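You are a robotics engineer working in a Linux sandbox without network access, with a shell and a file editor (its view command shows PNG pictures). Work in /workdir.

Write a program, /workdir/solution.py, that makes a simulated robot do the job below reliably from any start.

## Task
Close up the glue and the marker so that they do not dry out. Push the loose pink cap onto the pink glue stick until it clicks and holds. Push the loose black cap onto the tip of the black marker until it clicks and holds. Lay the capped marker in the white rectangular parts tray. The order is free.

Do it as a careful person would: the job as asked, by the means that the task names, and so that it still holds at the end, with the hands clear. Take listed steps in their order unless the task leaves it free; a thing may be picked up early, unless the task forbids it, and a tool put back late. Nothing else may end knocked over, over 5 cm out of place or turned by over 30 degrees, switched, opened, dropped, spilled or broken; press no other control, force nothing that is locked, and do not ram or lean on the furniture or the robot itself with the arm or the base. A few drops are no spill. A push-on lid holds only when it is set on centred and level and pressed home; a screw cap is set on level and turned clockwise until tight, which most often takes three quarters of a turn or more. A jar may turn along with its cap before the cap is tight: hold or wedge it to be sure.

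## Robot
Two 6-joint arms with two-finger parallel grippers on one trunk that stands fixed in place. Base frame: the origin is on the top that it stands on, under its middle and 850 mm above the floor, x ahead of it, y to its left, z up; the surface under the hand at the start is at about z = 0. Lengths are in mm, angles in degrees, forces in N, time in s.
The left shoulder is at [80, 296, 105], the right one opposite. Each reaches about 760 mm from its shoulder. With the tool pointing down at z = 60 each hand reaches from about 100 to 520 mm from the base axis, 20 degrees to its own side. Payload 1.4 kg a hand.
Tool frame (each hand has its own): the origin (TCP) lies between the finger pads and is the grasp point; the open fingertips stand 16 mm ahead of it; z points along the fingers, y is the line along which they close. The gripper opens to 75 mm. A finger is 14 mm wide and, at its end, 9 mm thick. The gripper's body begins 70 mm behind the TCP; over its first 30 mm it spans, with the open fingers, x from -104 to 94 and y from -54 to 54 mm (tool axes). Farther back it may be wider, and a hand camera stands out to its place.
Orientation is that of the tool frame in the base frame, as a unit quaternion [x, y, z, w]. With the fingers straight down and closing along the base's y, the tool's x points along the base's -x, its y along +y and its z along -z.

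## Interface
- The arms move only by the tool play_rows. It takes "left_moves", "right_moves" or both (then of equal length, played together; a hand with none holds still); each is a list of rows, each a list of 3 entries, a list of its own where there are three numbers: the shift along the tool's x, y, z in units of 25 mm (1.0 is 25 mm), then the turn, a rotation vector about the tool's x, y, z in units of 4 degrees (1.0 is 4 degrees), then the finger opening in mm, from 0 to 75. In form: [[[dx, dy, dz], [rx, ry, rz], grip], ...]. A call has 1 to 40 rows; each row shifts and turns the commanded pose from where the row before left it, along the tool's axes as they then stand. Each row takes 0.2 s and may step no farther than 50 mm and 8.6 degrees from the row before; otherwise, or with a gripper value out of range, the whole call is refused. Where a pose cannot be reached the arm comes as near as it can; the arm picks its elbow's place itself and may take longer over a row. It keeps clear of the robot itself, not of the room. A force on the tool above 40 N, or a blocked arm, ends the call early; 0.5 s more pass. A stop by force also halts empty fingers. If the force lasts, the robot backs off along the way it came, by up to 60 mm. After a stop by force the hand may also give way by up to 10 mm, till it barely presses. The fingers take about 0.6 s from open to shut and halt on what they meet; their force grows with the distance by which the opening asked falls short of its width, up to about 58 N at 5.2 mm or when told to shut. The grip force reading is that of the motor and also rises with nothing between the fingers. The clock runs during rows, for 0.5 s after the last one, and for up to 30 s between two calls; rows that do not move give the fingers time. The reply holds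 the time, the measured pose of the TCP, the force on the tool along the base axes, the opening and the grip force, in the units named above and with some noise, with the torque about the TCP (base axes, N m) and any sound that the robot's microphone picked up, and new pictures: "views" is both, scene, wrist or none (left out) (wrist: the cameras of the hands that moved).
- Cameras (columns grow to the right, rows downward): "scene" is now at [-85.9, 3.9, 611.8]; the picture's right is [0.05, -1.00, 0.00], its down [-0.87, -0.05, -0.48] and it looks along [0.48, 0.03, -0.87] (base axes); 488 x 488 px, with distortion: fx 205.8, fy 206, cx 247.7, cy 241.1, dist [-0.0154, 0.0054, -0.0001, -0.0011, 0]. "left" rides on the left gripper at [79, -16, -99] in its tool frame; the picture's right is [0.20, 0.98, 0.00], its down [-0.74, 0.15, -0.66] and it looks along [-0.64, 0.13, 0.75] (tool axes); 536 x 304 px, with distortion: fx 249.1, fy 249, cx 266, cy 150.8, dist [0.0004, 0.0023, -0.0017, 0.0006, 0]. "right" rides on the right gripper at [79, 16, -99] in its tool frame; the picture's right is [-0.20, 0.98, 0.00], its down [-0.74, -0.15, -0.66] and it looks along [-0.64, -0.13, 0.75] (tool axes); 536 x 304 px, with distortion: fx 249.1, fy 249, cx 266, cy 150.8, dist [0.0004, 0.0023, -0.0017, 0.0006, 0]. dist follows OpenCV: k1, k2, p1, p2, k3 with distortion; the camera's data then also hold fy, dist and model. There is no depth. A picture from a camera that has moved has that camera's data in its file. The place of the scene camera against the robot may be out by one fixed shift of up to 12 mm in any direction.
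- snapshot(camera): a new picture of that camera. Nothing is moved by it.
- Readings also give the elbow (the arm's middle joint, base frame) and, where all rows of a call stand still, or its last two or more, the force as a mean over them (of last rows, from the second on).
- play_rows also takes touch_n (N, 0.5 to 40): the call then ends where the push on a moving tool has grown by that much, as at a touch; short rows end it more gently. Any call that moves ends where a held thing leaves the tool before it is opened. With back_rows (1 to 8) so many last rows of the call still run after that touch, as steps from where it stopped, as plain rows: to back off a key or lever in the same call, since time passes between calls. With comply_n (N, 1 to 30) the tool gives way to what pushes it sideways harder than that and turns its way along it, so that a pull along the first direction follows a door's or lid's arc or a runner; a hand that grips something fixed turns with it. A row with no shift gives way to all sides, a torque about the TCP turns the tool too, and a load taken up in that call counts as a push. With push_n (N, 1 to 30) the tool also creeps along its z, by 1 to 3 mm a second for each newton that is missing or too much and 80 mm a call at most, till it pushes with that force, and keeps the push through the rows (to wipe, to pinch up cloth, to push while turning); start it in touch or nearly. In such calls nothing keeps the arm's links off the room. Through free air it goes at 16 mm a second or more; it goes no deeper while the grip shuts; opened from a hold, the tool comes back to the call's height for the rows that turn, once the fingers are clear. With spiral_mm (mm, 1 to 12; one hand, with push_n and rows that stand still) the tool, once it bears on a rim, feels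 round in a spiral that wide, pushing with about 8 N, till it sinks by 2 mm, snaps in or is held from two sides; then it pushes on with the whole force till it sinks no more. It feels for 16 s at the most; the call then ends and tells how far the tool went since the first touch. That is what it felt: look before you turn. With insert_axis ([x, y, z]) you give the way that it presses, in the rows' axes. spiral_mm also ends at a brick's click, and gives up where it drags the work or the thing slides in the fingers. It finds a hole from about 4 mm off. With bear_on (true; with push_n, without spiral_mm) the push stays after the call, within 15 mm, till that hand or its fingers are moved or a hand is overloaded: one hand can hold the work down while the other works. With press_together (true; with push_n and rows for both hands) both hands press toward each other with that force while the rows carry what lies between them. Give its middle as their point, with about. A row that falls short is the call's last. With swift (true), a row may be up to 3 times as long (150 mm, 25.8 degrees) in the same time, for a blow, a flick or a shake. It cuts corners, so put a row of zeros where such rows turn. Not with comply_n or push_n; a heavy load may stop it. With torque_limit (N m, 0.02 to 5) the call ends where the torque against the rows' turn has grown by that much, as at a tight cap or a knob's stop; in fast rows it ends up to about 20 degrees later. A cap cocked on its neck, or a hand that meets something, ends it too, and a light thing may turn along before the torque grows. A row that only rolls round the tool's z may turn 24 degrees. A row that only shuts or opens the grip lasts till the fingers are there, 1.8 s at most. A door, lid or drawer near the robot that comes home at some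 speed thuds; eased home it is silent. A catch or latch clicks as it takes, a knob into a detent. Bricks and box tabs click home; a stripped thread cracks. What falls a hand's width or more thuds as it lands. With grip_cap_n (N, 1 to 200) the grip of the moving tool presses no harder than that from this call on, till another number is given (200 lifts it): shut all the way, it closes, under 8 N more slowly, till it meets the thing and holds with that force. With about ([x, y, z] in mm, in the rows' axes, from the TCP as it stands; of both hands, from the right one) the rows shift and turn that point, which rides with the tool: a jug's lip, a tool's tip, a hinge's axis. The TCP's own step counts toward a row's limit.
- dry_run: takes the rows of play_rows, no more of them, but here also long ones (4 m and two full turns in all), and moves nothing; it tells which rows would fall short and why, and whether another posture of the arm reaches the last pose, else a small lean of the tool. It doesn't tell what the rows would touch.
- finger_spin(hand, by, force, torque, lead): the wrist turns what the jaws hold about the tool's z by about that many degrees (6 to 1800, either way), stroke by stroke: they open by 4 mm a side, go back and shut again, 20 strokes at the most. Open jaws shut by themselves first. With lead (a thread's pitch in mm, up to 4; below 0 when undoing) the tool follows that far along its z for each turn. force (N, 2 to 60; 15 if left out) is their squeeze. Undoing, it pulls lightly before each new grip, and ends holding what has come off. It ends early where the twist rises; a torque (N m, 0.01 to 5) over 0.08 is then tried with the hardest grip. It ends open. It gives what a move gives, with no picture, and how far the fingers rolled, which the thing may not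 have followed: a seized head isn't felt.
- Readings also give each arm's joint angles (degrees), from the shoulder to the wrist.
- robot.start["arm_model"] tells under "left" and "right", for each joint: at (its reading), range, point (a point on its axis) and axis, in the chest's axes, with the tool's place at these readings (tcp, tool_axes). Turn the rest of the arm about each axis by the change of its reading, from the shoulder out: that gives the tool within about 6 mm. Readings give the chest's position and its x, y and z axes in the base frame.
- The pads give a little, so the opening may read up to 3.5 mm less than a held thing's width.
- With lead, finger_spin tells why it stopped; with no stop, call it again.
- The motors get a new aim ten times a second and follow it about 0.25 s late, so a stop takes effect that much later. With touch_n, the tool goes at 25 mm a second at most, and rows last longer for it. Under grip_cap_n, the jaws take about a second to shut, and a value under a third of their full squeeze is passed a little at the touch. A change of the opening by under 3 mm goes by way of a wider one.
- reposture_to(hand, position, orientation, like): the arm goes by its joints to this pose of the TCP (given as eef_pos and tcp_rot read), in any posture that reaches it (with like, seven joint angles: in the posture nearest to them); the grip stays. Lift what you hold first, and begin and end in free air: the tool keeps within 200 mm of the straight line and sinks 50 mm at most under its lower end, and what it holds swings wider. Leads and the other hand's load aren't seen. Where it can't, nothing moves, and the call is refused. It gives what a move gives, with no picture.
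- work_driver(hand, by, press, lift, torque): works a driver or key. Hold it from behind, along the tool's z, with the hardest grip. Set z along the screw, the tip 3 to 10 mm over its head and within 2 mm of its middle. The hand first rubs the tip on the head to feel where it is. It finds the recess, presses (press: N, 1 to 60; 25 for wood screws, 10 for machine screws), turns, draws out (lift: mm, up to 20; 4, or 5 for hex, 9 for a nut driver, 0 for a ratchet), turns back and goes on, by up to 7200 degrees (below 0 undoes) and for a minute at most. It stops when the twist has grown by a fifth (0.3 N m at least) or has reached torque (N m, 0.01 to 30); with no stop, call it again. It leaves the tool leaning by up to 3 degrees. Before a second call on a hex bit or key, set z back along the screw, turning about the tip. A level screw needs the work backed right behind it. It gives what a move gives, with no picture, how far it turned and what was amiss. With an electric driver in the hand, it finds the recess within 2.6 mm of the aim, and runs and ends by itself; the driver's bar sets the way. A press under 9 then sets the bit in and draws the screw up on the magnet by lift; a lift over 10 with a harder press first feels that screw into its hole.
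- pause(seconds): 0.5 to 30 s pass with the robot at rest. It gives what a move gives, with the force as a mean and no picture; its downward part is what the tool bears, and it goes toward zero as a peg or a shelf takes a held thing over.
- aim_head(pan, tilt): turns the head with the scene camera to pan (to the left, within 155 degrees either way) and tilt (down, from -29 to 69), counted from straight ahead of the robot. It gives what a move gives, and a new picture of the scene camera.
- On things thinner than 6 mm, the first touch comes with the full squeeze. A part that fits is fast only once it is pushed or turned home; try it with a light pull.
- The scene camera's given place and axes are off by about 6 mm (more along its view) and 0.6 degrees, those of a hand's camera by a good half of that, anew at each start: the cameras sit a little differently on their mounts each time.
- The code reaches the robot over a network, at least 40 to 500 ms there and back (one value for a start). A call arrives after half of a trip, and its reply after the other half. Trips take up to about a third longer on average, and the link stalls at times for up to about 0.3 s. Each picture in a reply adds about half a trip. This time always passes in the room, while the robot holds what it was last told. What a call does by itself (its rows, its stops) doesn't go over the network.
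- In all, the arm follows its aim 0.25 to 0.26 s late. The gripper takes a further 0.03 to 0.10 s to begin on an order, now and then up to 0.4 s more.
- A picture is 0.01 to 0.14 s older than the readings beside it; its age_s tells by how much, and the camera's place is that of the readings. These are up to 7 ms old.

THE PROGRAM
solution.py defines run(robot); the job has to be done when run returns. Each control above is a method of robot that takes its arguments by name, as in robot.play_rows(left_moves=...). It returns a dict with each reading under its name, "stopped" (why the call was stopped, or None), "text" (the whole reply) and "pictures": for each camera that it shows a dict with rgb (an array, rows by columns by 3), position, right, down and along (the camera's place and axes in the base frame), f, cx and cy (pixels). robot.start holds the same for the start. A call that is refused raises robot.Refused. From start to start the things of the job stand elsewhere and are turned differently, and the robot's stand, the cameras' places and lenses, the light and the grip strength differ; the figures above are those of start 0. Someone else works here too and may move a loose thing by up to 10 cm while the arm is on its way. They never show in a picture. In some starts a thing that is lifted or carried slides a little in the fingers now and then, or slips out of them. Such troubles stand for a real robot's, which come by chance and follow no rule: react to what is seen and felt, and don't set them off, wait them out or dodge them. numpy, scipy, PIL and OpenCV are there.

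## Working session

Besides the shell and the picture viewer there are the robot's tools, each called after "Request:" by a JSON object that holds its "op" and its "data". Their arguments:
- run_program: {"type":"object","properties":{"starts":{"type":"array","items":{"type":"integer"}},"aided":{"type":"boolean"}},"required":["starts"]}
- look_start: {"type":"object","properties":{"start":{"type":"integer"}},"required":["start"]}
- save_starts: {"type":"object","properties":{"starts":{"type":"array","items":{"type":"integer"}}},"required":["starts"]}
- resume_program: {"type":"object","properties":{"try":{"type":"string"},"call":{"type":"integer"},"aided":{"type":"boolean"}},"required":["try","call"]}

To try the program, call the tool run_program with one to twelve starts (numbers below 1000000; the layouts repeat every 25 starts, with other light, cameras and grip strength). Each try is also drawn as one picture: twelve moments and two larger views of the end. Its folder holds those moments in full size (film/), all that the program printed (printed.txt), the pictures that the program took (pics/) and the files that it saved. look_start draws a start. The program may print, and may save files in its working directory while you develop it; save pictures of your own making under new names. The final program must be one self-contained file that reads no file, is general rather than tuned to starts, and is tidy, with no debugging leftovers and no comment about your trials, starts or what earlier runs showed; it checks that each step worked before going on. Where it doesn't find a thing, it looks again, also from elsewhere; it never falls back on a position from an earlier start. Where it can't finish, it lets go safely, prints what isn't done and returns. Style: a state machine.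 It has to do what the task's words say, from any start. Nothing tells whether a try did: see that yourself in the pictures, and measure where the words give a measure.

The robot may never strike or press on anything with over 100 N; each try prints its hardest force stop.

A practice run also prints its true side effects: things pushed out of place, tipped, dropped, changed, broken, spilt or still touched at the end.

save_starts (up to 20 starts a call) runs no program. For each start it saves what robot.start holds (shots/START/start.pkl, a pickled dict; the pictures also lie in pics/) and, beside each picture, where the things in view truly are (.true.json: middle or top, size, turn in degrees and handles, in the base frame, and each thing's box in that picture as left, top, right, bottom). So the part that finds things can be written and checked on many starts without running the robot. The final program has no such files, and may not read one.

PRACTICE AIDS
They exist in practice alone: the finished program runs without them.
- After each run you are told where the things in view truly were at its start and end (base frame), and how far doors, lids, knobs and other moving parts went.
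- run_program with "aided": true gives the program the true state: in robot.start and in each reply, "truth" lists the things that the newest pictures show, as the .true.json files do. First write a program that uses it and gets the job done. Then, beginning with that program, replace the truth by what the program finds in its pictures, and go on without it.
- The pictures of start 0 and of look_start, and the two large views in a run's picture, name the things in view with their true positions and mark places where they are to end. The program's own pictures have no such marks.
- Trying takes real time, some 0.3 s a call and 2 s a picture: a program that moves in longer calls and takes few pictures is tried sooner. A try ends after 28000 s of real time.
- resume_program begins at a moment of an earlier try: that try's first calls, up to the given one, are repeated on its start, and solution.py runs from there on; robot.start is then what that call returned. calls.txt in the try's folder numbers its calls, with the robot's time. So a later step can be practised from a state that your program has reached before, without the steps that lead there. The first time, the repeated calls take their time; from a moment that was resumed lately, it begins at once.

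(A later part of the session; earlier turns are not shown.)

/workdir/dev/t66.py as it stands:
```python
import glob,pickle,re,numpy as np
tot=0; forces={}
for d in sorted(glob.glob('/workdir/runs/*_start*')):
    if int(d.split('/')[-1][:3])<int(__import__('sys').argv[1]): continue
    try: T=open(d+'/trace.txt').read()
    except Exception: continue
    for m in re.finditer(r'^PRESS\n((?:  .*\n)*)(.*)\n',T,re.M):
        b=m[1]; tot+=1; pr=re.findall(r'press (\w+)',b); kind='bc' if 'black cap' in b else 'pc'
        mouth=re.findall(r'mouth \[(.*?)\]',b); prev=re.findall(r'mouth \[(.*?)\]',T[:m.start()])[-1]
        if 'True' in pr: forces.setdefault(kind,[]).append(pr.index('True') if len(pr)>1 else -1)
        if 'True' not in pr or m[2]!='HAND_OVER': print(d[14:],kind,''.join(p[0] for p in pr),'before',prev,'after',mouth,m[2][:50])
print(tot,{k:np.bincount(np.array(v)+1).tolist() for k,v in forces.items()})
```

Request:
{"op": "run_program", "data": {"starts": [92,88,94,95,100,101,102,103,104,105,106,107], "aided": true}}

```text
start 92: the program ran to its end; ended at 263 s after 175 calls; force stops 0; side effects: none; picture: runs/038_start92/film.png
truly, at the start (base frame, mm): glue stick middle [345.0, 61.0, 44.0], turned -18.0 degrees; marker middle [290.0, 129.0, 8.0], turned 0.0 degrees; piece tray top [452.0, 220.0, 6.0], turned -33.0 degrees; coffee spoon middle [445.0, 343.0, 93.0], turned -111.0 degrees; lid stopper middle [438.0, 398.0, 132.0], turned to 0.0 degrees (shut 0.0, open 80.0); cup lid middle [457.0, 390.0, 120.0], turned -100.0 degrees; cup middle [452.0, 382.0, 76.0], turned -100.0 degrees; suction tool middle [525.0, -358.0, 60.0], turned -152.0 degrees; puzzle tray middle [452.0, 220.0, 8.0], turned -33.0 degrees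; lid stopper middle [555.0, 379.0, 132.0], turned to 0.0 degrees (shut 0.0, open 80.0); marker cap middle [320.0, 191.0, 18.0], turned -90.0 degrees; stepped puzzle piece middle [411.0, -162.0, 3.0], turned -174.0 degrees; cup pallet middle [250.0, -355.0, 25.0], turned -90.0 degrees; cup lid middle [570.0, 393.0, 120.0], turned -54.0 degrees; cup middle [573.0, 384.0, 76.0], turned -54.0 degrees; cup lid middle [451.0, 494.0, 120.0], turned 141.0 degrees
truly, at the end (base frame, mm): glue stick middle [346.0, 62.0, 44.0], turned -18.0 degrees; marker middle [462.0, 211.0, 14.0], turned 86.0 degrees; piece tray top [456.0, 218.0, 6.0], turned -33.0 degrees; cup pallet middle [250.0, -355.0, 25.0], turned -90.0 degrees; lid stopper middle [438.0, 398.0, 132.0], turned to 0.0 degrees (shut 0.0, open 80.0); coffee spoon middle [445.0, 343.0, 93.0], turned -111.0 degrees; cup lid middle [457.0, 390.0, 120.0], turned -100.0 degrees; cup middle [452.0, 382.0, 76.0], turned -100.0 degrees; marker cap middle [410.0, 216.0, 15.0], turned -94.0 degrees; cup lid middle [451.0, 494.0, 120.0], turned 141.0 degrees; stepped puzzle piece middle [411.0, -162.0, 3.0], turned -174.0 degrees; lid stopper middle [460.0, 513.0, 132.0], turned to 0.0 degrees (shut 0.0, open 80.0); glue cap middle [346.0, 62.0, 85.0], turned 21.0 degrees; puzzle tray middle [456.0, 218.0, 8.0], turned -33.0 degrees; suction tool middle [525.0, -358.0, 60.0], turned -152.0 degrees; lid stopper middle [555.0, 379.0, 132.0], turned to 0.0 degrees (shut 0.0, open 80.0)
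truly, parts that move: lid stopper turns from 0 (shut) to 80 (open) degrees: 0 at the start, 0 to 0 on the way, 0 at the end; lid stopper turns from 0 (shut) to 80 (open) degrees: 0 at the start, 0 to 0 on the way, 0 at the end; lid stopper turns from 0 (shut) to 80 (open) degrees: 0 at the start, 0 to 0 on the way, 0 at the end; lid stopper turns from 0 (shut) to 80 (open) degrees: 0 at the start, 0 to 0 on the way, 0 at the end
end DONE t263

start 88: the program ran to its end; ended at 311 s after 185 calls; force stops 0; side effects: none; picture: runs/038_start88/film.png
truly, at the start (base frame, mm): glue stick middle [283.0, -2.0, 44.0], turned -64.0 degrees; marker middle [290.0, 129.0, 8.0], turned 0.0 degrees; piece tray top [567.0, 112.0, 6.0], turned -13.0 degrees; coffee spoon middle [445.0, 343.0, 93.0], turned -111.0 degrees; marker cap middle [320.0, 191.0, 18.0], turned -90.0 degrees; suction tool middle [525.0, -358.0, 60.0], turned -152.0 degrees; cup lid middle [457.0, 390.0, 120.0], turned -100.0 degrees; lid stopper middle [438.0, 398.0, 132.0], turned to 0.0 degrees (shut 0.0, open 80.0); stepped puzzle piece middle [411.0, -162.0, 3.0], turned -174.0 degrees; cup middle [452.0, 382.0, 76.0], turned -100.0 degrees; cup pallet middle [250.0, -355.0, 25.0], turned -90.0 degrees; lid stopper middle [555.0, 379.0, 132.0], turned to 0.0 degrees (shut 0.0, open 80.0); puzzle tile middle [435.0, -109.0, 3.0], turned -84.0 degrees; glue cap middle [270.0, -140.0, 19.0], turned -90.0 degrees; puzzle tray middle [567.0, 112.0, 8.0], turned -13.0 degrees; coffee spoon middle [596.0, 352.0, 93.0], turned -67.0 degrees
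truly, at the end (base frame, mm): glue stick middle [283.0, -1.0, 44.0], turned -64.0 degrees; marker middle [578.0, 111.0, 15.0], turned 99.0 degrees; piece tray top [566.0, 114.0, 6.0], turned -12.0 degrees; cup pallet middle [250.0, -355.0, 25.0], turned -90.0 degrees; lid stopper middle [438.0, 398.0, 132.0], turned to 0.0 degrees (shut 0.0, open 80.0); coffee spoon middle [445.0, 343.0, 93.0], turned -111.0 degrees; cup lid middle [457.0, 390.0, 120.0], turned -100.0 degrees; cup middle [452.0, 382.0, 76.0], turned -100.0 degrees; cup lid middle [451.0, 494.0, 120.0], turned 141.0 degrees; lid stopper middle [460.0, 513.0, 132.0], turned to 0.0 degrees (shut 0.0, open 80.0); stepped puzzle piece middle [411.0, -162.0, 3.0], turned -174.0 degrees; suction tool middle [525.0, -358.0, 60.0], turned -152.0 degrees; lid stopper middle [555.0, 379.0, 132.0], turned to 0.0 degrees (shut 0.0, open 80.0); cup pallet middle [510.0, 444.0, 26.0], turned -90.0 degrees; glue cap middle [283.0, -1.0, 85.0], turned -5.0 degrees; cup lid middle [570.0, 393.0, 120.0], turned -54.0 degrees
truly, parts that move: lid stopper turns from 0 (shut) to 80 (open) degrees: 0 at the start, 0 to 0 on the way, 0 at the end; lid stopper turns from 0 (shut) to 80 (open) degrees: 0 at the start, 0 to 0 on the way, 0 at the end; lid stopper turns from 0 (shut) to 80 (open) degrees: 0 at the start, 0 to 0 on the way, 0 at the end; lid stopper turns from 0 (shut) to 80 (open) degrees: 0 at the start, 0 to 0 on the way, 0 at the end
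end DONE t311

start 94: the program ran to its end; ended at 480 s after 261 calls; force stops 0; side effects: none; picture: runs/038_start94/film.png
truly, at the start (base frame, mm): glue stick middle [309.0, -183.0, 44.0], turned 3.0 degrees; marker middle [290.0, 129.0, 8.0], turned 0.0 degrees; piece tray top [407.0, 51.0, 6.0], turned -138.0 degrees; coffee spoon middle [445.0, 343.0, 93.0], turned -111.0 degrees; marker cap middle [320.0, 191.0, 18.0], turned -90.0 degrees; suction tool middle [525.0, -358.0, 60.0], turned -152.0 degrees; cup lid middle [457.0, 390.0, 120.0], turned -100.0 degrees; stepped puzzle piece middle [411.0, -162.0, 3.0], turned -174.0 degrees; lid stopper middle [438.0, 398.0, 132.0], turned to 0.0 degrees (shut 0.0, open 80.0); cup pallet middle [250.0, -355.0, 25.0], turned -90.0 degrees; cup middle [452.0, 382.0, 76.0], turned -100.0 degrees; puzzle tray middle [407.0, 51.0, 8.0], turned -138.0 degrees; puzzle tile middle [435.0, -109.0, 3.0], turned -84.0 degrees; lid stopper middle [555.0, 379.0, 132.0], turned to 0.0 degrees (shut 0.0, open 80.0); glue cap middle [270.0, -140.0, 19.0], turned -90.0 degrees; coffee spoon middle [596.0, 352.0, 93.0], turned -67.0 degrees
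truly, at the end (base frame, mm): glue stick middle [310.0, -182.0, 44.0], turned 3.0 degrees; marker middle [415.0, 50.0, 14.0], turned 102.0 degrees; piece tray top [407.0, 52.0, 6.0], turned -137.0 degrees; cup pallet middle [250.0, -355.0, 25.0], turned -90.0 degrees; glue cap middle [310.0, -182.0, 85.0], turned -74.0 degrees; coffee spoon middle [445.0, 343.0, 93.0], turned -111.0 degrees; lid stopper middle [438.0, 398.0, 132.0], turned to 0.0 degrees (shut 0.0, open 80.0); cup lid middle [457.0, 390.0, 120.0], turned -100.0 degrees; cup middle [452.0, 382.0, 76.0], turned -100.0 degrees; cup lid middle [451.0, 494.0, 120.0], turned 141.0 degrees; lid stopper middle [460.0, 513.0, 132.0], turned to 0.0 degrees (shut 0.0, open 80.0); stepped puzzle piece middle [411.0, -162.0, 3.0], turned -174.0 degrees; suction tool middle [525.0, -358.0, 60.0], turned -152.0 degrees; lid stopper middle [555.0, 379.0, 132.0], turned to 0.0 degrees (shut 0.0, open 80.0); cup pallet middle [510.0, 444.0, 26.0], turned -90.0 degrees; cup lid middle [570.0, 393.0, 120.0], turned -54.0 degrees
truly, parts that move: lid stopper turns from 0 (shut) to 80 (open) degrees: 0 at the start, 0 to 0 on the way, 0 at the end; lid stopper turns from 0 (shut) to 80 (open) degrees: 0 at the start, 0 to 0 on the way, 0 at the end; lid stopper turns from 0 (shut) to 80 (open) degrees: 0 at the start, 0 to 0 on the way, 0 at the end; lid stopper turns from 0 (shut) to 80 (open) degrees: 0 at the start, 0 to 0 on the way, 0 at the end
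SLIDE_ON: the hands are in each other's way | SLIDE_ON: the pink cap does not go on | end DONE t479

start 95: the program ran to its end; ended at 524 s after 222 calls; force stops 0; side effects: none; picture: runs/038_start95/film.png
truly, at the start (base frame, mm): glue stick middle [279.0, -244.0, 44.0], turned -14.0 degrees; marker middle [290.0, 79.0, 8.0], turned 0.0 degrees; piece tray top [539.0, 11.0, 4.0], turned 80.0 degrees; coffee spoon middle [445.0, 293.0, 93.0], turned -111.0 degrees; lid stopper middle [438.0, 348.0, 132.0], turned to 0.0 degrees (shut 0.0, open 80.0); cup lid middle [457.0, 340.0, 120.0], turned -100.0 degrees; cup middle [452.0, 332.0, 76.0], turned -100.0 degrees; stepped puzzle piece middle [411.0, -212.0, 3.0], turned -174.0 degrees; cup lid middle [451.0, 444.0, 120.0], turned 141.0 degrees; lid stopper middle [555.0, 329.0, 132.0], turned to 0.0 degrees (shut 0.0, open 80.0); cup middle [446.0, 452.0, 76.0], turned 141.0 degrees; lid stopper middle [460.0, 463.0, 132.0], turned to 0.0 degrees (shut 0.0, open 80.0); cup lid middle [570.0, 343.0, 120.0], turned -54.0 degrees; suction tool middle [525.0, -408.0, 60.0], turned -152.0 degrees; coffee spoon middle [416.0, 477.0, 93.0], turned 128.0 degrees; cup pallet middle [510.0, 394.0, 26.0], turned -90.0 degrees
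truly, at the end (base frame, mm): glue stick middle [281.0, -243.0, 44.0], turned -14.0 degrees; marker middle [535.0, 3.0, 12.0], turned -39.0 degrees; piece tray top [538.0, 13.0, 4.0], turned 80.0 degrees; glue cap middle [281.0, -243.0, 85.0], turned -50.0 degrees; cup pallet middle [250.0, -405.0, 25.0], turned -90.0 degrees; lid stopper middle [438.0, 348.0, 132.0], turned to 0.0 degrees (shut 0.0, open 80.0); coffee spoon middle [445.0, 293.0, 93.0], turned -111.0 degrees; cup lid middle [457.0, 340.0, 120.0], turned -100.0 degrees; cup middle [452.0, 332.0, 76.0], turned -100.0 degrees; cup lid middle [451.0, 444.0, 120.0], turned 141.0 degrees; lid stopper middle [460.0, 463.0, 132.0], turned to 0.0 degrees (shut 0.0, open 80.0); cup middle [446.0, 452.0, 76.0], turned 141.0 degrees; stepped puzzle piece middle [411.0, -212.0, 3.0], turned -174.0 degrees; puzzle tile middle [435.0, -159.0, 3.0], turned -84.0 degrees; suction tool middle [525.0, -408.0, 60.0], turned -152.0 degrees; L-shaped puzzle piece middle [399.0, -114.0, 3.0], turned -172.0 degrees
truly, parts that move: lid stopper turns from 0 (shut) to 80 (open) degrees: 0 at the start, 0 to 0 on the way, 0 at the end; lid stopper turns from 0 (shut) to 80 (open) degrees: 0 at the start, 0 to 0 on the way, 0 at the end; lid stopper turns from 0 (shut) to 80 (open) degrees: 0 at the start, 0 to 0 on the way, 0 at the end; lid stopper turns from 0 (shut) to 80 (open) degrees: 0 at the start, 0 to 0 on the way, 0 at the end
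MEET: the pink cap is not seen from both side | end DONE t522

start 100: the program ran to its end; ended at 332 s after 175 calls; force stops 0; side effects: none; picture: runs/038_start100/film.png
truly, at the start (base frame, mm): glue stick middle [336.0, 17.0, 44.0], turned -61.0 degrees; marker middle [290.0, 129.0, 8.0], turned 0.0 degrees; piece tray top [470.0, 57.0, 6.0], turned 178.0 degrees; coffee spoon middle [445.0, 343.0, 93.0], turned -111.0 degrees; marker cap middle [320.0, 191.0, 18.0], turned -90.0 degrees; suction tool middle [525.0, -358.0, 60.0], turned -152.0 degrees; cup lid middle [457.0, 390.0, 120.0], turned -100.0 degrees; stepped puzzle piece middle [411.0, -162.0, 3.0], turned -174.0 degrees; lid stopper middle [438.0, 398.0, 132.0], turned to 0.0 degrees (shut 0.0, open 80.0); cup pallet middle [250.0, -355.0, 25.0], turned -90.0 degrees; cup middle [452.0, 382.0, 76.0], turned -100.0 degrees; puzzle tray middle [470.0, 57.0, 8.0], turned 178.0 degrees; puzzle tile middle [435.0, -109.0, 3.0], turned -84.0 degrees; glue cap middle [270.0, -140.0, 19.0], turned -90.0 degrees; lid stopper middle [555.0, 379.0, 132.0], turned to 0.0 degrees (shut 0.0, open 80.0); coffee spoon middle [596.0, 352.0, 93.0], turned -67.0 degrees
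truly, at the end (base frame, mm): glue stick middle [336.0, 18.0, 44.0], turned -61.0 degrees; marker middle [465.0, 38.0, 13.0], turned 62.0 degrees; piece tray top [470.0, 57.0, 6.0], turned 178.0 degrees; cup pallet middle [250.0, -355.0, 25.0], turned -90.0 degrees; coffee spoon middle [445.0, 343.0, 93.0], turned -111.0 degrees; lid stopper middle [438.0, 398.0, 132.0], turned to 0.0 degrees (shut 0.0, open 80.0); cup lid middle [457.0, 390.0, 120.0], turned -100.0 degrees; cup middle [452.0, 382.0, 76.0], turned -100.0 degrees; cup lid middle [451.0, 494.0, 120.0], turned 141.0 degrees; lid stopper middle [460.0, 513.0, 132.0], turned to 0.0 degrees (shut 0.0, open 80.0); stepped puzzle piece middle [411.0, -162.0, 3.0], turned -174.0 degrees; suction tool middle [525.0, -358.0, 60.0], turned -152.0 degrees; lid stopper middle [555.0, 379.0, 132.0], turned to 0.0 degrees (shut 0.0, open 80.0); glue cap middle [336.0, 18.0, 85.0], turned -8.0 degrees; cup pallet middle [510.0, 444.0, 26.0], turned -90.0 degrees; puzzle tile middle [435.0, -109.0, 3.0], turned -84.0 degrees
truly, parts that move: lid stopper turns from 0 (shut) to 80 (open) degrees: 0 at the start, 0 to 0 on the way, 0 at the end; lid stopper turns from 0 (shut) to 80 (open) degrees: 0 at the start, 0 to 0 on the way, 0 at the end; lid stopper turns from 0 (shut) to 80 (open) degrees: 0 at the start, 0 to 0 on the way, 0 at the end; lid stopper turns from 0 (shut) to 80 (open) degrees: 0 at the start, 0 to 0 on the way, 0 at the end
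end DONE t331

start 101: the program ran to its end; ended at 328 s after 200 calls; force stops 0; side effects: none; picture: runs/038_start101/film.png
truly, at the start (base frame, mm): glue stick middle [197.0, 53.0, 44.0], turned -48.0 degrees; marker middle [290.0, 179.0, 8.0], turned 0.0 degrees; piece tray top [538.0, 108.0, 4.0], turned 159.0 degrees; coffee spoon middle [445.0, 393.0, 93.0], turned -111.0 degrees; suction tool middle [525.0, -308.0, 60.0], turned -152.0 degrees; marker cap middle [320.0, 241.0, 18.0], turned -90.0 degrees; cup lid middle [457.0, 440.0, 120.0], turned -100.0 degrees; lid stopper middle [438.0, 448.0, 132.0], turned to 0.0 degrees (shut 0.0, open 80.0); cup middle [452.0, 432.0, 76.0], turned -100.0 degrees; cup pallet middle [250.0, -305.0, 25.0], turned -90.0 degrees; lid stopper middle [555.0, 429.0, 132.0], turned to 0.0 degrees (shut 0.0, open 80.0); cup lid middle [570.0, 443.0, 120.0], turned -54.0 degrees; stepped puzzle piece middle [411.0, -112.0, 3.0], turned -174.0 degrees; coffee spoon middle [596.0, 402.0, 93.0], turned -67.0 degrees; cup middle [573.0, 434.0, 76.0], turned -54.0 degrees; cup pallet middle [510.0, 494.0, 26.0], turned -90.0 degrees
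truly, at the end (base frame, mm): glue stick middle [196.0, 50.0, 44.0], turned -48.0 degrees; marker middle [543.0, 101.0, 12.0], turned 39.0 degrees; piece tray top [538.0, 106.0, 4.0], turned 158.0 degrees; cup pallet middle [250.0, -305.0, 25.0], turned -90.0 degrees; coffee spoon middle [445.0, 393.0, 93.0], turned -111.0 degrees; lid stopper middle [438.0, 448.0, 132.0], turned to 0.0 degrees (shut 0.0, open 80.0); cup lid middle [457.0, 440.0, 120.0], turned -100.0 degrees; cup middle [452.0, 432.0, 76.0], turned -100.0 degrees; glue cap middle [196.0, 50.0, 85.0], turned -29.0 degrees; suction tool middle [525.0, -308.0, 60.0], turned -152.0 degrees; cup lid middle [451.0, 544.0, 120.0], turned 141.0 degrees; stepped puzzle piece middle [411.0, -112.0, 3.0], turned -174.0 degrees; lid stopper middle [460.0, 563.0, 132.0], turned to 0.0 degrees (shut 0.0, open 80.0); lid stopper middle [555.0, 429.0, 132.0], turned to 0.0 degrees (shut 0.0, open 80.0); cup lid middle [570.0, 443.0, 120.0], turned -54.0 degrees; cup pallet middle [510.0, 494.0, 26.0], turned -90.0 degrees
truly, parts that move: lid stopper turns from 0 (shut) to 80 (open) degrees: 0 at the start, 0 to 0 on the way, 0 at the end; lid stopper turns from 0 (shut) to 80 (open) degrees: 0 at the start, 0 to 0 on the way, 0 at the end; lid stopper turns from 0 (shut) to 80 (open) degrees: 0 at the start, 0 to 0 on the way, 0 at the end; lid stopper turns from 0 (shut) to 80 (open) degrees: 0 at the start, 0 to 0 on the way, 0 at the end
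end DONE t328

start 102: the program ran to its end; ended at 613 s after 305 calls; force stops 0; side effects: none; picture: runs/038_start102/film.png
truly, at the start (base frame, mm): glue stick middle [291.0, 39.0, 44.0], turned 74.0 degrees; marker middle [290.0, 129.0, 8.0], turned 0.0 degrees; piece tray top [497.0, 194.0, 4.0], turned -6.0 degrees; marker cap middle [320.0, 191.0, 18.0], turned -90.0 degrees; coffee spoon middle [445.0, 343.0, 93.0], turned -111.0 degrees; suction tool middle [525.0, -358.0, 60.0], turned -152.0 degrees; puzzle tray middle [497.0, 194.0, 6.0], turned -6.0 degrees; cup lid middle [457.0, 390.0, 120.0], turned -100.0 degrees; stepped puzzle piece middle [411.0, -162.0, 3.0], turned -174.0 degrees; lid stopper middle [438.0, 398.0, 132.0], turned to 0.0 degrees (shut 0.0, open 80.0); cup middle [452.0, 382.0, 76.0], turned -100.0 degrees; cup pallet middle [250.0, -355.0, 25.0], turned -90.0 degrees; puzzle tile middle [435.0, -109.0, 3.0], turned -84.0 degrees; lid stopper middle [555.0, 379.0, 132.0], turned to 0.0 degrees (shut 0.0, open 80.0); glue cap middle [270.0, -140.0, 19.0], turned -90.0 degrees; cup lid middle [570.0, 393.0, 120.0], turned -54.0 degrees
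truly, at the end (base frame, mm): glue stick middle [292.0, 40.0, 44.0], turned 75.0 degrees; marker middle [503.0, 198.0, 14.0], turned 111.0 degrees; piece tray top [497.0, 194.0, 4.0], turned -6.0 degrees; glue cap middle [292.0, 40.0, 85.0], turned 3.0 degrees; cup pallet middle [250.0, -355.0, 25.0], turned -90.0 degrees; stepped puzzle piece middle [411.0, -162.0, 3.0], turned -174.0 degrees; L-shaped puzzle piece middle [399.0, -64.0, 3.0], turned -172.0 degrees; puzzle tile middle [435.0, -109.0, 3.0], turned -84.0 degrees; marker cap middle [455.0, 179.0, 14.0], turned 21.0 degrees; coffee spoon middle [445.0, 343.0, 93.0], turned -111.0 degrees; lid stopper middle [438.0, 398.0, 132.0], turned to 0.0 degrees (shut 0.0, open 80.0); cup lid middle [457.0, 390.0, 120.0], turned -100.0 degrees; puzzle tray middle [497.0, 194.0, 6.0], turned -6.0 degrees; cup middle [452.0, 382.0, 76.0], turned -100.0 degrees; suction tool middle [525.0, -358.0, 60.0], turned -152.0 degrees; puzzle bar middle [588.0, -146.0, 3.0], turned -176.0 degrees
truly, parts that move: lid stopper turns from 0 (shut) to 80 (open) degrees: 0 at the start, 0 to 0 on the way, 0 at the end; lid stopper turns from 0 (shut) to 80 (open) degrees: 0 at the start, 0 to 0 on the way, 0 at the end; lid stopper turns from 0 (shut) to 80 (open) degrees: 0 at the start, 0 to 0 on the way, 0 at the end; lid stopper turns from 0 (shut) to 80 (open) degrees: 0 at the start, 0 to 0 on the way, 0 at the end
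PICK: the marker is not where it was expected | SLIDE_ON: the hands are in each other's way | SLIDE_ON: the hands are in each other's way | end DONE t592

start 103: the program ran to its end; ended at 494 s after 286 calls; force stops 0; side effects: none; picture: runs/038_start103/film.png
truly, at the start (base frame, mm): glue stick middle [282.0, -82.0, 44.0], turned 154.0 degrees; marker middle [290.0, 79.0, 8.0], turned 0.0 degrees; piece tray top [541.0, 150.0, 4.0], turned 26.0 degrees; cup lid middle [457.0, 340.0, 120.0], turned -100.0 degrees; lid stopper middle [438.0, 348.0, 132.0], turned to 0.0 degrees (shut 0.0, open 80.0); cup middle [452.0, 332.0, 76.0], turned -100.0 degrees; stepped puzzle piece middle [411.0, -212.0, 3.0], turned -174.0 degrees; marker cap middle [320.0, 141.0, 18.0], turned -90.0 degrees; suction tool middle [525.0, -408.0, 60.0], turned -152.0 degrees; puzzle tile middle [435.0, -159.0, 3.0], turned -84.0 degrees; glue cap middle [270.0, -190.0, 19.0], turned -90.0 degrees; lid stopper middle [555.0, 329.0, 132.0], turned to 0.0 degrees (shut 0.0, open 80.0); cup pallet middle [250.0, -405.0, 25.0], turned -90.0 degrees; puzzle tray middle [541.0, 150.0, 6.0], turned 26.0 degrees; cup lid middle [570.0, 343.0, 120.0], turned -54.0 degrees; L-shaped puzzle piece middle [399.0, -114.0, 3.0], turned -172.0 degrees
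truly, at the end (base frame, mm): glue stick middle [282.0, -81.0, 44.0], turned 154.0 degrees; marker middle [548.0, 150.0, 12.0], turned 87.0 degrees; piece tray top [541.0, 150.0, 4.0], turned 26.0 degrees; cup pallet middle [250.0, -405.0, 25.0], turned -90.0 degrees; lid stopper middle [438.0, 348.0, 132.0], turned to 0.0 degrees (shut 0.0, open 80.0); coffee spoon middle [445.0, 293.0, 93.0], turned -111.0 degrees; cup lid middle [457.0, 340.0, 120.0], turned -100.0 degrees; cup middle [452.0, 332.0, 76.0], turned -100.0 degrees; cup lid middle [451.0, 444.0, 120.0], turned 141.0 degrees; glue cap middle [282.0, -81.0, 85.0], turned -17.0 degrees; lid stopper middle [460.0, 463.0, 132.0], turned to 0.0 degrees (shut 0.0, open 80.0); cup middle [446.0, 452.0, 76.0], turned 141.0 degrees; stepped puzzle piece middle [411.0, -212.0, 3.0], turned -174.0 degrees; puzzle tile middle [435.0, -159.0, 3.0], turned -84.0 degrees; L-shaped puzzle piece middle [399.0, -114.0, 3.0], turned -172.0 degrees; suction tool middle [525.0, -408.0, 60.0], turned -152.0 degrees
truly, parts that move: lid stopper turns from 0 (shut) to 80 (open) degrees: 0 at the start, 0 to 0 on the way, 0 at the end; lid stopper turns from 0 (shut) to 80 (open) degrees: 0 at the start, 0 to 0 on the way, 0 at the end; lid stopper turns from 0 (shut) to 80 (open) degrees: 0 at the start, 0 to 0 on the way, 0 at the end; lid stopper turns from 0 (shut) to 80 (open) degrees: 0 at the start, 0 to 0 on the way, 0 at the end
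PICK: the marker is not where it was expected | end DONE t493

start 104: the program ran to its end; ended at 319 s after 175 calls; force stops 0; side effects: none; picture: runs/038_start104/film.png
truly, at the start (base frame, mm): glue stick middle [159.0, 36.0, 44.0], turned -120.0 degrees; marker middle [290.0, 129.0, 8.0], turned 0.0 degrees; piece tray top [556.0, 65.0, 6.0], turned -156.0 degrees; coffee spoon middle [445.0, 343.0, 93.0], turned -111.0 degrees; marker cap middle [320.0, 191.0, 18.0], turned -90.0 degrees; suction tool middle [525.0, -358.0, 60.0], turned -152.0 degrees; cup lid middle [457.0, 390.0, 120.0], turned -100.0 degrees; lid stopper middle [438.0, 398.0, 132.0], turned to 0.0 degrees (shut 0.0, open 80.0); stepped puzzle piece middle [411.0, -162.0, 3.0], turned -174.0 degrees; cup middle [452.0, 382.0, 76.0], turned -100.0 degrees; cup pallet middle [250.0, -355.0, 25.0], turned -90.0 degrees; lid stopper middle [555.0, 379.0, 132.0], turned to 0.0 degrees (shut 0.0, open 80.0); puzzle tile middle [435.0, -109.0, 3.0], turned -84.0 degrees; glue cap middle [270.0, -140.0, 19.0], turned -90.0 degrees; coffee spoon middle [596.0, 352.0, 93.0], turned -67.0 degrees; cup lid middle [570.0, 393.0, 120.0], turned -54.0 degrees
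truly, at the end (base frame, mm): glue stick middle [159.0, 35.0, 44.0], turned -120.0 degrees; marker middle [566.0, 63.0, 14.0], turned 147.0 degrees; piece tray top [556.0, 65.0, 6.0], turned -154.0 degrees; cup pallet middle [250.0, -355.0, 25.0], turned -90.0 degrees; lid stopper middle [438.0, 398.0, 132.0], turned to 0.0 degrees (shut 0.0, open 80.0); coffee spoon middle [445.0, 343.0, 93.0], turned -111.0 degrees; cup lid middle [457.0, 390.0, 120.0], turned -100.0 degrees; cup middle [452.0, 382.0, 76.0], turned -100.0 degrees; cup lid middle [451.0, 494.0, 120.0], turned 141.0 degrees; lid stopper middle [460.0, 513.0, 132.0], turned to 0.0 degrees (shut 0.0, open 80.0); cup middle [446.0, 502.0, 76.0], turned 141.0 degrees; stepped puzzle piece middle [411.0, -162.0, 3.0], turned -174.0 degrees; glue cap middle [159.0, 35.0, 85.0], turned -13.0 degrees; suction tool middle [525.0, -358.0, 60.0], turned -152.0 degrees; lid stopper middle [555.0, 379.0, 132.0], turned to 0.0 degrees (shut 0.0, open 80.0); cup pallet middle [510.0, 444.0, 26.0], turned -90.0 degrees
truly, parts that move: lid stopper turns from 0 (shut) to 80 (open) degrees: 0 at the start, 0 to 0 on the way, 0 at the end; lid stopper turns from 0 (shut) to 80 (open) degrees: 0 at the start, 0 to 0 on the way, 0 at the end; lid stopper turns from 0 (shut) to 80 (open) degrees: 0 at the start, 0 to 0 on the way, 0 at the end; lid stopper turns from 0 (shut) to 80 (open) degrees: 0 at the start, 0 to 0 on the way, 0 at the end
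end DONE t318

start 105: the program ran to its end; ended at 835 s after 419 calls; force stops 0; side effects: none; picture: runs/038_start105/film.png
truly, at the start (base frame, mm): glue stick middle [182.0, -41.0, 44.0], turned -88.0 degrees; marker middle [290.0, 79.0, 8.0], turned 0.0 degrees; piece tray top [435.0, 108.0, 6.0], turned -142.0 degrees; cup lid middle [457.0, 340.0, 120.0], turned -100.0 degrees; lid stopper middle [438.0, 348.0, 132.0], turned to 0.0 degrees (shut 0.0, open 80.0); cup middle [452.0, 332.0, 76.0], turned -100.0 degrees; stepped puzzle piece middle [411.0, -212.0, 3.0], turned -174.0 degrees; marker cap middle [320.0, 141.0, 18.0], turned -90.0 degrees; puzzle tray middle [435.0, 108.0, 8.0], turned -142.0 degrees; suction tool middle [525.0, -408.0, 60.0], turned -152.0 degrees; puzzle tile middle [435.0, -159.0, 3.0], turned -84.0 degrees; lid stopper middle [555.0, 329.0, 132.0], turned to 0.0 degrees (shut 0.0, open 80.0); glue cap middle [270.0, -190.0, 19.0], turned -90.0 degrees; cup pallet middle [250.0, -405.0, 25.0], turned -90.0 degrees; cup lid middle [570.0, 343.0, 120.0], turned -54.0 degrees; cup middle [573.0, 334.0, 76.0], turned -54.0 degrees
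truly, at the end (base frame, mm): glue stick middle [182.0, -40.0, 44.0], turned -88.0 degrees; marker middle [417.0, 112.0, 14.0], turned 154.0 degrees; piece tray top [435.0, 108.0, 6.0], turned -142.0 degrees; cup pallet middle [250.0, -405.0, 25.0], turned -90.0 degrees; lid stopper middle [438.0, 348.0, 132.0], turned to 0.0 degrees (shut 0.0, open 80.0); coffee spoon middle [445.0, 293.0, 93.0], turned -111.0 degrees; cup lid middle [457.0, 340.0, 120.0], turned -100.0 degrees; cup middle [452.0, 332.0, 76.0], turned -100.0 degrees; cup lid middle [451.0, 444.0, 120.0], turned 141.0 degrees; lid stopper middle [460.0, 463.0, 132.0], turned to 0.0 degrees (shut 0.0, open 80.0); cup middle [446.0, 452.0, 76.0], turned 141.0 degrees; stepped puzzle piece middle [411.0, -212.0, 3.0], turned -174.0 degrees; glue cap middle [182.0, -40.0, 85.0], turned 1.0 degrees; marker cap middle [440.0, 158.0, 14.0], turned 158.0 degrees; cup pallet middle [510.0, 394.0, 26.0], turned -90.0 degrees; puzzle tile middle [435.0, -159.0, 3.0], turned -84.0 degrees
truly, parts that move: lid stopper turns from 0 (shut) to 80 (open) degrees: 0 at the start, 0 to 0 on the way, 0 at the end; lid stopper turns from 0 (shut) to 80 (open) degrees: 0 at the start, 0 to 0 on the way, 0 at the end; lid stopper turns from 0 (shut) to 80 (open) degrees: 0 at the start, 0 to 0 on the way, 0 at the end; lid stopper turns from 0 (shut) to 80 (open) degrees: 0 at the start, 0 to 0 on the way, 0 at the end
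PICK: the marker is not where it was expected | end DONE t834

start 106: the program ran to its end; ended at 380 s after 247 calls; force stops 0; side effects: none; picture: runs/038_start106/film.png
truly, at the start (base frame, mm): glue stick middle [303.0, -30.0, 44.0], turned -14.0 degrees; marker middle [290.0, 129.0, 8.0], turned 0.0 degrees; piece tray top [554.0, 145.0, 4.0], turned -100.0 degrees; coffee spoon middle [445.0, 343.0, 93.0], turned -111.0 degrees; marker cap middle [320.0, 191.0, 18.0], turned -90.0 degrees; suction tool middle [525.0, -358.0, 60.0], turned -152.0 degrees; cup lid middle [457.0, 390.0, 120.0], turned -100.0 degrees; stepped puzzle piece middle [411.0, -162.0, 3.0], turned -174.0 degrees; lid stopper middle [438.0, 398.0, 132.0], turned to 0.0 degrees (shut 0.0, open 80.0); cup middle [452.0, 382.0, 76.0], turned -100.0 degrees; cup pallet middle [250.0, -355.0, 25.0], turned -90.0 degrees; puzzle tray middle [554.0, 145.0, 6.0], turned -100.0 degrees; puzzle tile middle [435.0, -109.0, 3.0], turned -84.0 degrees; lid stopper middle [555.0, 379.0, 132.0], turned to 0.0 degrees (shut 0.0, open 80.0); glue cap middle [270.0, -140.0, 19.0], turned -90.0 degrees; coffee spoon middle [596.0, 352.0, 93.0], turned -67.0 degrees
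truly, at the end (base frame, mm): glue stick middle [304.0, -29.0, 44.0], turned -14.0 degrees; marker middle [553.0, 137.0, 12.0], turned -166.0 degrees; piece tray top [550.0, 144.0, 4.0], turned -100.0 degrees; cup pallet middle [250.0, -355.0, 25.0], turned -90.0 degrees; coffee spoon middle [445.0, 343.0, 93.0], turned -111.0 degrees; lid stopper middle [438.0, 398.0, 132.0], turned to 0.0 degrees (shut 0.0, open 80.0); cup lid middle [457.0, 390.0, 120.0], turned -100.0 degrees; cup middle [452.0, 382.0, 76.0], turned -100.0 degrees; cup lid middle [451.0, 494.0, 120.0], turned 141.0 degrees; stepped puzzle piece middle [411.0, -162.0, 3.0], turned -174.0 degrees; lid stopper middle [460.0, 513.0, 132.0], turned to 0.0 degrees (shut 0.0, open 80.0); glue cap middle [304.0, -29.0, 85.0], turned -24.0 degrees; suction tool middle [525.0, -358.0, 60.0], turned -152.0 degrees; lid stopper middle [555.0, 379.0, 132.0], turned to 0.0 degrees (shut 0.0, open 80.0); puzzle tile middle [435.0, -109.0, 3.0], turned -84.0 degrees; cup pallet middle [510.0, 444.0, 26.0], turned -90.0 degrees
truly, parts that move: lid stopper turns from 0 (shut) to 80 (open) degrees: 0 at the start, 0 to 0 on the way, 0 at the end; lid stopper turns from 0 (shut) to 80 (open) degrees: 0 at the start, 0 to 0 on the way, 0 at the end; lid stopper turns from 0 (shut) to 80 (open) degrees: 0 at the start, 0 to 0 on the way, 0 at the end; lid stopper turns from 0 (shut) to 80 (open) degrees: 0 at the start, 0 to 0 on the way, 0 at the end
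PICK: the marker is not where it was expected | end DONE t379

start 107: the program ran to its end; ended at 267 s after 165 calls; force stops 0; side effects: none; picture: runs/038_start107/film.png
truly, at the start (base frame, mm): glue stick middle [201.0, 16.0, 44.0], turned -45.0 degrees; marker middle [290.0, 129.0, 8.0], turned 0.0 degrees; piece tray top [577.0, 163.0, 4.0], turned -173.0 degrees; coffee spoon middle [445.0, 343.0, 93.0], turned -111.0 degrees; marker cap middle [320.0, 191.0, 18.0], turned -90.0 degrees; suction tool middle [525.0, -358.0, 60.0], turned -152.0 degrees; cup lid middle [457.0, 390.0, 120.0], turned -100.0 degrees; stepped puzzle piece middle [411.0, -162.0, 3.0], turned -174.0 degrees; lid stopper middle [438.0, 398.0, 132.0], turned to 0.0 degrees (shut 0.0, open 80.0); cup pallet middle [250.0, -355.0, 25.0], turned -90.0 degrees; cup middle [452.0, 382.0, 76.0], turned -100.0 degrees; puzzle tile middle [435.0, -109.0, 3.0], turned -84.0 degrees; glue cap middle [270.0, -140.0, 19.0], turned -90.0 degrees; lid stopper middle [555.0, 379.0, 132.0], turned to 0.0 degrees (shut 0.0, open 80.0); puzzle tray middle [577.0, 163.0, 6.0], turned -173.0 degrees; coffee spoon middle [596.0, 352.0, 93.0], turned -67.0 degrees
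truly, at the end (base frame, mm): glue stick middle [201.0, 17.0, 44.0], turned -45.0 degrees; marker middle [583.0, 168.0, 14.0], turned 132.0 degrees; piece tray top [577.0, 163.0, 4.0], turned -174.0 degrees; cup pallet middle [250.0, -355.0, 25.0], turned -90.0 degrees; lid stopper middle [438.0, 398.0, 132.0], turned to 0.0 degrees (shut 0.0, open 80.0); coffee spoon middle [445.0, 343.0, 93.0], turned -111.0 degrees; cup lid middle [457.0, 390.0, 120.0], turned -100.0 degrees; cup middle [452.0, 382.0, 76.0], turned -100.0 degrees; cup lid middle [451.0, 494.0, 120.0], turned 141.0 degrees; lid stopper middle [460.0, 513.0, 132.0], turned to 0.0 degrees (shut 0.0, open 80.0); stepped puzzle piece middle [411.0, -162.0, 3.0], turned -174.0 degrees; suction tool middle [525.0, -358.0, 60.0], turned -152.0 degrees; glue cap middle [201.0, 17.0, 85.0], turned -52.0 degrees; lid stopper middle [555.0, 379.0, 132.0], turned to 0.0 degrees (shut 0.0, open 80.0); cup pallet middle [510.0, 444.0, 26.0], turned -90.0 degrees; cup lid middle [570.0, 393.0, 120.0], turned -54.0 degrees
truly, parts that move: lid stopper turns from 0 (shut) to 80 (open) degrees: 0 at the start, 0 to 0 on the way, 0 at the end; lid stopper turns from 0 (shut) to 80 (open) degrees: 0 at the start, 0 to 0 on the way, 0 at the end; lid stopper turns from 0 (shut) to 80 (open) degrees: 0 at the start, 0 to 0 on the way, 0 at the end; lid stopper turns from 0 (shut) to 80 (open) degrees: 0 at the start, 0 to 0 on the way, 0 at the end
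end DONE t266
```

```bash
cd /workdir/dev; for s in 94 95 102 105; do python tr.py 038 $s | cut -c1-330; echo ---; done; python t66.py 38 | cut -c1-150 | tail -14
```

```text
PREPARE <s pc0.95(276,-134) bc0.89(324,198) mk0.75(290,133 ax0.0,1.0) gs0.63(312,-175)> | plan 0.93 mk l s94 | plan 1.0 bc r s29
PICK #3 | plan 1.0 bc r s30
PICK #11
MEET | plan 0.75 [([270.,-16.,93.]),([166.,1.,133.])] [30,94] #15 SLIDE_ON | !! the hands are in each others way RECOVER <s>
SET_DOWN | plan 0.94 [162. 84. 22.] tilt 93.0 s113 RECOVER <s mk0.79(190,77 ax-0.8,0.6)> | plan 0.94 mk l s93
PICK #20
MEET | plan 0.84 [([257.,216.,92.]),([209.,125.,142.])] [28,92] #23 SLIDE_ON #30 PRESS | ! 261.2 [snap] #31
LAY | plan 0.94 [393. 59. 27.] | spare 7.8 #34 | plan 0.78 pc r s36
PICK #38
MEET | plan 1.0 [([245.,-91.,141.]),([ 309.,-178.,160.])] [39] #40 SLIDE_ON | !! pc does not go on #49 RECOVER <s CM0.69(416,57 ax-1.0,-0.3)>
MEET | plan 0.98 [([360.,-58.,147.]),([ 306.,-175.,160.])] [38] #50 SLIDE_ON #56 PRESS | ! 464.1 [snap] #57 RECOVER <s CG0.93(314,-175)> | end DONE t479
---

PREPARE <s bc0.91(339,155) pc0.87(287,-181) mk0.76(304,90 ax0.0,1.0) gs0.72(295,-235)> | plan 0.93 mk l s94 | plan 1.0 bc r s29
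PICK #3 | plan 1.0 bc r s29
PICK #7
MEET | plan 0.83 [([280.,87.,91.]),([193.,65.,159.])] [30,94] #10 SLIDE_ON #20 PRESS | ! 174.2 [snap] #21
LAY | plan 0.88 [559. 32. 28.] | spare 5.9 #24 | plan 0.4 pc r s33
PICK #28
MEET | plan 1.0 [([ 196.,-181.,134.]),([ 294.,-237.,159.])] [36] | !! pc is not seen from both sides #66 RECOVER <s CM0.81(562,21 ax0.7,0.7)>
MEET | plan 0.88 [([ 331.,-128.,129.]),([ 286.,-233.,160.])] [46] #78 SLIDE_ON #83 PRESS | ! 502.8 [snap] #84 RECOVER <s CG0.98(299,-235)> | end DONE t522
---

PREPARE <s pc0.90(264,-149) bc0.77(316,185) gs0.72(283,30) mk0.64(281,118 ax0.0,1.0)> | plan 0.59 mk l s103 | plan 1.0 bc r s30
PICK | !! mk is not where it was expected #6 RECOVER <s mk0.67(255,181 ax-0.2,1.0)> | plan 0.85 mk l s99 | plan 1.0 bc r s29
PICK #10 | plan 1.0 bc r s29
PICK #15
MEET | plan 0.94 [([240.,196.,88.]),([158.,127.,129.])] [30,98] #18 SLIDE_ON | !! the hands are in each others way RECOVER <s>
MEET | plan 0.72 [([299.,-56.,105.]),([190.,-60.,140.])] [28,104] #19 SLIDE_ON | !! the hands are in each others way RECOVER <s>
SET_DOWN | plan 0.93 [250. 198. 31.] tilt 80.0 s113 RECOVER <s> | plan 0.93 mk l s94
PICK #23
MEET | plan 0.99 [([343.,117.,125.]),([230.,116.,151.])] [37,94] #26 SLIDE_ON #31 PRESS | ! 349.2 [snap] #32
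LAY | plan 0.91 [472. 180. 25.] | spare 7.7 #35 | plan 1.0 pc r s26
PICK #41
MEET | plan 1.0 [([175.,49.,143.]),([282.,27.,165.])] [28] #42 SLIDE_ON #59 PRESS | ! 522.6 [snap] #60 RECOVER <s CG0.91(286,32) CM0.42(493,188 ax-0.9,-0.4)> <s> <s> <s> <l> <r> | end DONE t592
---

PREPARE <s pc0.95(284,-190) bc0.90(337,146) mk0.72(300,81 ax-0.0,1.0) gs0.69(191,-37)> | plan 0.93 mk l s94 | plan 0.74 bc r s30
PICK | !! mk is not where it was expected #6 RECOVER <s mk0.49(248,-4 ax0.4,0.9)> <s> <s> | plan 0.1 mk l s87 | plan 1.0 bc r s30 | plan -3.65 mk r s72 | plan 1.0 bc l s29 | anyhow 0.77 mk l s123 | anyhow 0.67 mk r s-80
PICK #11
SET_DOWN | plan 0.92 [187. 119. 19.] tilt 89.0 s123 RECOVER <s mk0.79(224,125 ax-1.0,0.3)> | plan 0.93 mk l s94 | plan 1.0 bc r s29
PICK #16 | plan 1.0 bc r s29
PICK #21
MEET | plan 0.74 [([251.,213.,91.]),([166.,151.,131.])] [31,93] #24 SLIDE_ON #42 PRESS | ! 299.3 [snap] #43
LAY | plan 0.93 [432. 111. 27.] | spare 9.5 #48 | plan 1.0 pc r s27
PICK #52
MEET | plan 1.0 [([ 99.,22.,141.]),([190.,-40.,161.])] [31] #54 SLIDE_ON #59 PRESS | ! 425.4 [snap] #60 RECOVER <s CG0.98(194,-37) CM0.57(456,108 ax-1.0,-0.2)> <s> <s> <s> <l CM0.73(450,78 ax-1.0,-0.2)> <r> | plan 0.06 CM l s105 | plan 0.01 CM r s110 | anyhow 0.32 CM l s95 | anyhow 0.25 CM r s105
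PICK #65
SET_DOWN | plan 0.99 [188. 130. 25.] tilt 97.0 s95 RECOVER <s CM0.98(237,131 ax-0.9,0.3)> | plan 1.0 CM l s105
PICK #69
LAY | plan 0.95 [441. 111. 27.] | spare 10.6 #72 RECOVER <s CM0.55(453,112 ax-1.0,-0.2)> <s> <s> <s> <l CM0.72(447,80 ax-1.0,-0.2)> <r> | plan 0.02 CM l s124 | plan 0.02 CM r s124 | anyhow 0.39 CM l s95 | anyhow 0.31 CM r s106
PICK #77
SET_DOWN | plan 1.0 [194. 135. 23.] tilt 93.0 s95 RECOVER <s CM0.97(236,138 ax-0.9,0.3)> | plan 1.0 CM l s104
PICK #81
LAY | plan 0.91 [443. 113. 29.] | spare 1.1 #84 RECOVER <s CM0.81(437,122 ax0.4,0.9)> | end DONE t834
---
24 {'bc': [0, 0, 3, 8, 1], 'pc': [0, 4, 4, 4]}
```

```bash
cd /workdir/dev; python tr.py 038 95 28 79 v | grep -v '^$' | sed 's/ | #/\n#/g' | cut -c1-130 | head -70; python tr.py 038 94 39 50 v | cut -c1-2200; sed -n 87,122p ../src/20_shapes.py
```

```text
#28 r0:85/40
MEET | plan 1.0 [([ 196.,-181.,134.]),([ 294.,-237.,159.])] [36]
#29 r0:91/43 l1:88/160 r1:22/23 l0:52/23
#30 r0:89/41 l1:83/151 l0:71/29 r1:1.00/14
#31 r0:89/41 l1:88/161 r1:33/36 l0:52/23
#32 r0:91/43 l1:88/160 r1:22/23 l0:52/23 | M[133.2 44.6 15.2]
#33 r0:91/41 l1:89/162 r1:32/32 l0:51/27
#34 r0:70/32 l1:84/153 l0:72/28 r1:63/26
#35 r0:86/38 l1:86/156 r1:33/33 l0:43/23
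#36 r0:91/41 l1:89/162 r1:32/32 l0:51/27 | M[96.8 7.5 8.1]
#37 r0:78/35 l1:91/165 r1:33/28 l0:42/22
#38 r0:76/34 l1:89/162 l0:54/28 r1:42/23
#39 r0:91/40 l1:81/148 r1:27/25 l0:45/24
#40 r0:78/35 l1:91/165 r1:33/28 l0:42/22 | M[121.9 11.9 7.9]
#41 r0:72/34 l1:90/163 r1:39/37 l0:28/15
#42 r0:65/30 l1:82/150 l0:26/14 r1:54/50
#43 r0:86/38 l1:88/160 r1:58/57 l0:00/0
#44 r0:72/34 l1:90/163 r1:39/37 l0:28/15 | M[100.3 23.4 10.1]
#45 r0:38/20 l1:91/165 r1:34/32 l0:48/25
#46 r0:00/0
#47 r0:71/30
#48 r0:93/40
#49 r0:93/40
#50 r0:93/40
#51 r0:78/38
#52 r0:67/32
#53 r0:68/32
#54 r0:70/33
#55 r0:91/39 l1:90/163 l0:55/24 r1:27/22
#56 l1:90/163 r1:33/31 l0:55/28 r0:36/15
#57 r0:93/39 l1:90/164 r1:29/26 l0:62/25
#58 r0:80/35 l1:80/145 r1:27/25 l0:51/20 | M[92.2 24.8 3. ]
#59 r0:88/37 l1:85/155 r1:44/40 l0:62/30
#60 r0:89/40 l1:84/153 l0:39/15 r1:40/28
#61 r0:89/40 l1:85/154 r1:40/36 l0:61/28
#62 r0:88/37 l1:85/155 r1:44/40 l0:62/30 | M[102.6 4.3 9.2]
#63 r0:86/36 l1:81/141 r1:29/30 l0:29/15
#64 r0:90/38 l1:81/147 l0:43/22 r1:32/32
#65 r0:1.00/42 l1:82/150 r1:28/30 l0:51/21
#66 r0:86/36 l1:81/141 r1:29/30 l0:29/15 | M[95.1 11.2 10. ] | !! pc is not seen from both sides RECOVER <s CM0.81(562,21 ax0.7,0.
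MEET | plan 0.88 [([ 331.,-128.,129.]),([ 286.,-233.,160.])] [46]
#67 r0:64/27 l1:89/162 r1:29/32 l0:63/34
#68 r0:35/19
#69 r0:93/39
#70 r0:93/40
#71 r0:93/40
#72 r0:93/41
#73 r0:81/38
#74 r0:69/33
#75 r0:71/34
#76 r0:54/25
#77 r0:83/39 l1:85/155 l0:96/51 r1:67/6 | M[138.3 32.6 1.1]
#78 r0:91/43 l1:87/159 r1:86/50 l0:85/46 | M[110.7 16.9 1.6] SLIDE_ON
#79 r0:89/42 l1:87/159 r1:80/70 l0:1.00/51 | M[101.5 1.6 1.7]
 | #39 r0:70/30 l1:80/146 r1:24/16 l0:39/17 | #40 r0:82/37 l1:82/149 l0:98/41 r1:93/27 | M[133.7 6.6 3.1] SLIDE_ON | #41 r0:98/45 l1:82/150 r1:79/77 l0:95/38 | M[101.8 2.4 2.5] | #42 r0:96/44 l1:82/150 r1:75/71 l0:82/32 | M[93.5 2.4 1. ] | #43 r0:93/42 l1:84/152 r1:79/75 l0:78/31 | M[94. 0.4 0.5] c91.9/1.2 | #44 r0:96/44 l1:86/149 r1:74/66 l0:90/35 | M[90.1 1. 0.7] c87.9/0.8 c85.9/1.1 c85.0/2.1 c84.8/1.4 c84.4/2.7 c84.3/2.4 | #45 r0:89/41 l1:87/129 r1:76/61 l0:1.00/40 | M[85.9 1.1 0.9] | #46 r0:89/40 l1:80/146 r1:82/82 l0:73/30 | M[92.7 2.8 3.2] | #47 r0:80/36 l1:80/146 r1:69/68 l0:83/34 | M[94.2 0.6 0.2] c92.0/1.3 | #48 r0:82/37 l1:81/148 r1:88/85 l0:45/18 | #49 r0:82/37 l1:86/156 r1:89/87 l0:74/29 | M[95.1 1. 0.3] | !! pc does not go on RECOVER <s CM0.69(416,57 ax-1.0,-0.3)>
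MEET | plan 0.98 [([360.,-58.,147.]),([ 306.,-175.,160.])] [38] | #50 r0:84/38 l1:96/174 r1:76/45 l0:1.00/44 | M[133.6 11.7 0.5] SLIDE_ON
class Tray:
    """A flat open box, with its x along its length and its origin under its middle."""

    name, length = "tray", 12.0
    OUTER, INNER, FLOOR = np.array([75.0, 55.0]), np.array([71.0, 51.0]), 4.0

    def outline(self, eye):
        """The edges of the rim's top, and of the floor where a wall shows its inner face."""
        parts = []
        for way, sign in itertools.product((0, 1), (1, -1)):
            side, along, half = sign * np.eye(3)[way], np.eye(3)[1 - way], self.INNER[way]
            edges = [(half, self.length, -1), (self.OUTER[way], self.length, 1)]
            if eye @ side < half - 20:
                edges.append((half, self.FLOOR, 1))
            steps = np.arange(10 - self.INNER[1 - way], self.INNER[1 - way] - 9, 5)
            parts += [(side * reach + along * step + height * Z, along, side * out, LIGHT)
                      for reach, height, out in edges for step in steps]
        return [np.array(column) for column in zip(*parts)]

    def hides(self, _eye, points, _grow=0.0):
        return np.zeros(len(points), bool)

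    def distance(self, points):
        beyond = np.abs(points) - (*self.OUTER, self.length)
        return norm(beyond.clip(0)) + beyond.max(-1).clip(None, 0)

    def surface(self):
        return self.outline(Z)[0]

    @classmethod
    def spare(cls, thing):
        """The least gap between the walls and a thing that lies in the tray's frame."""
        along = np.abs(thing.axis[..., :2])
        extent = thing.shape.length / 2 * along + thing.shape.radius * along[..., ::-1]
        return (cls.INNER - np.abs(thing.middle[..., :2]) - extent).min(-1)
```

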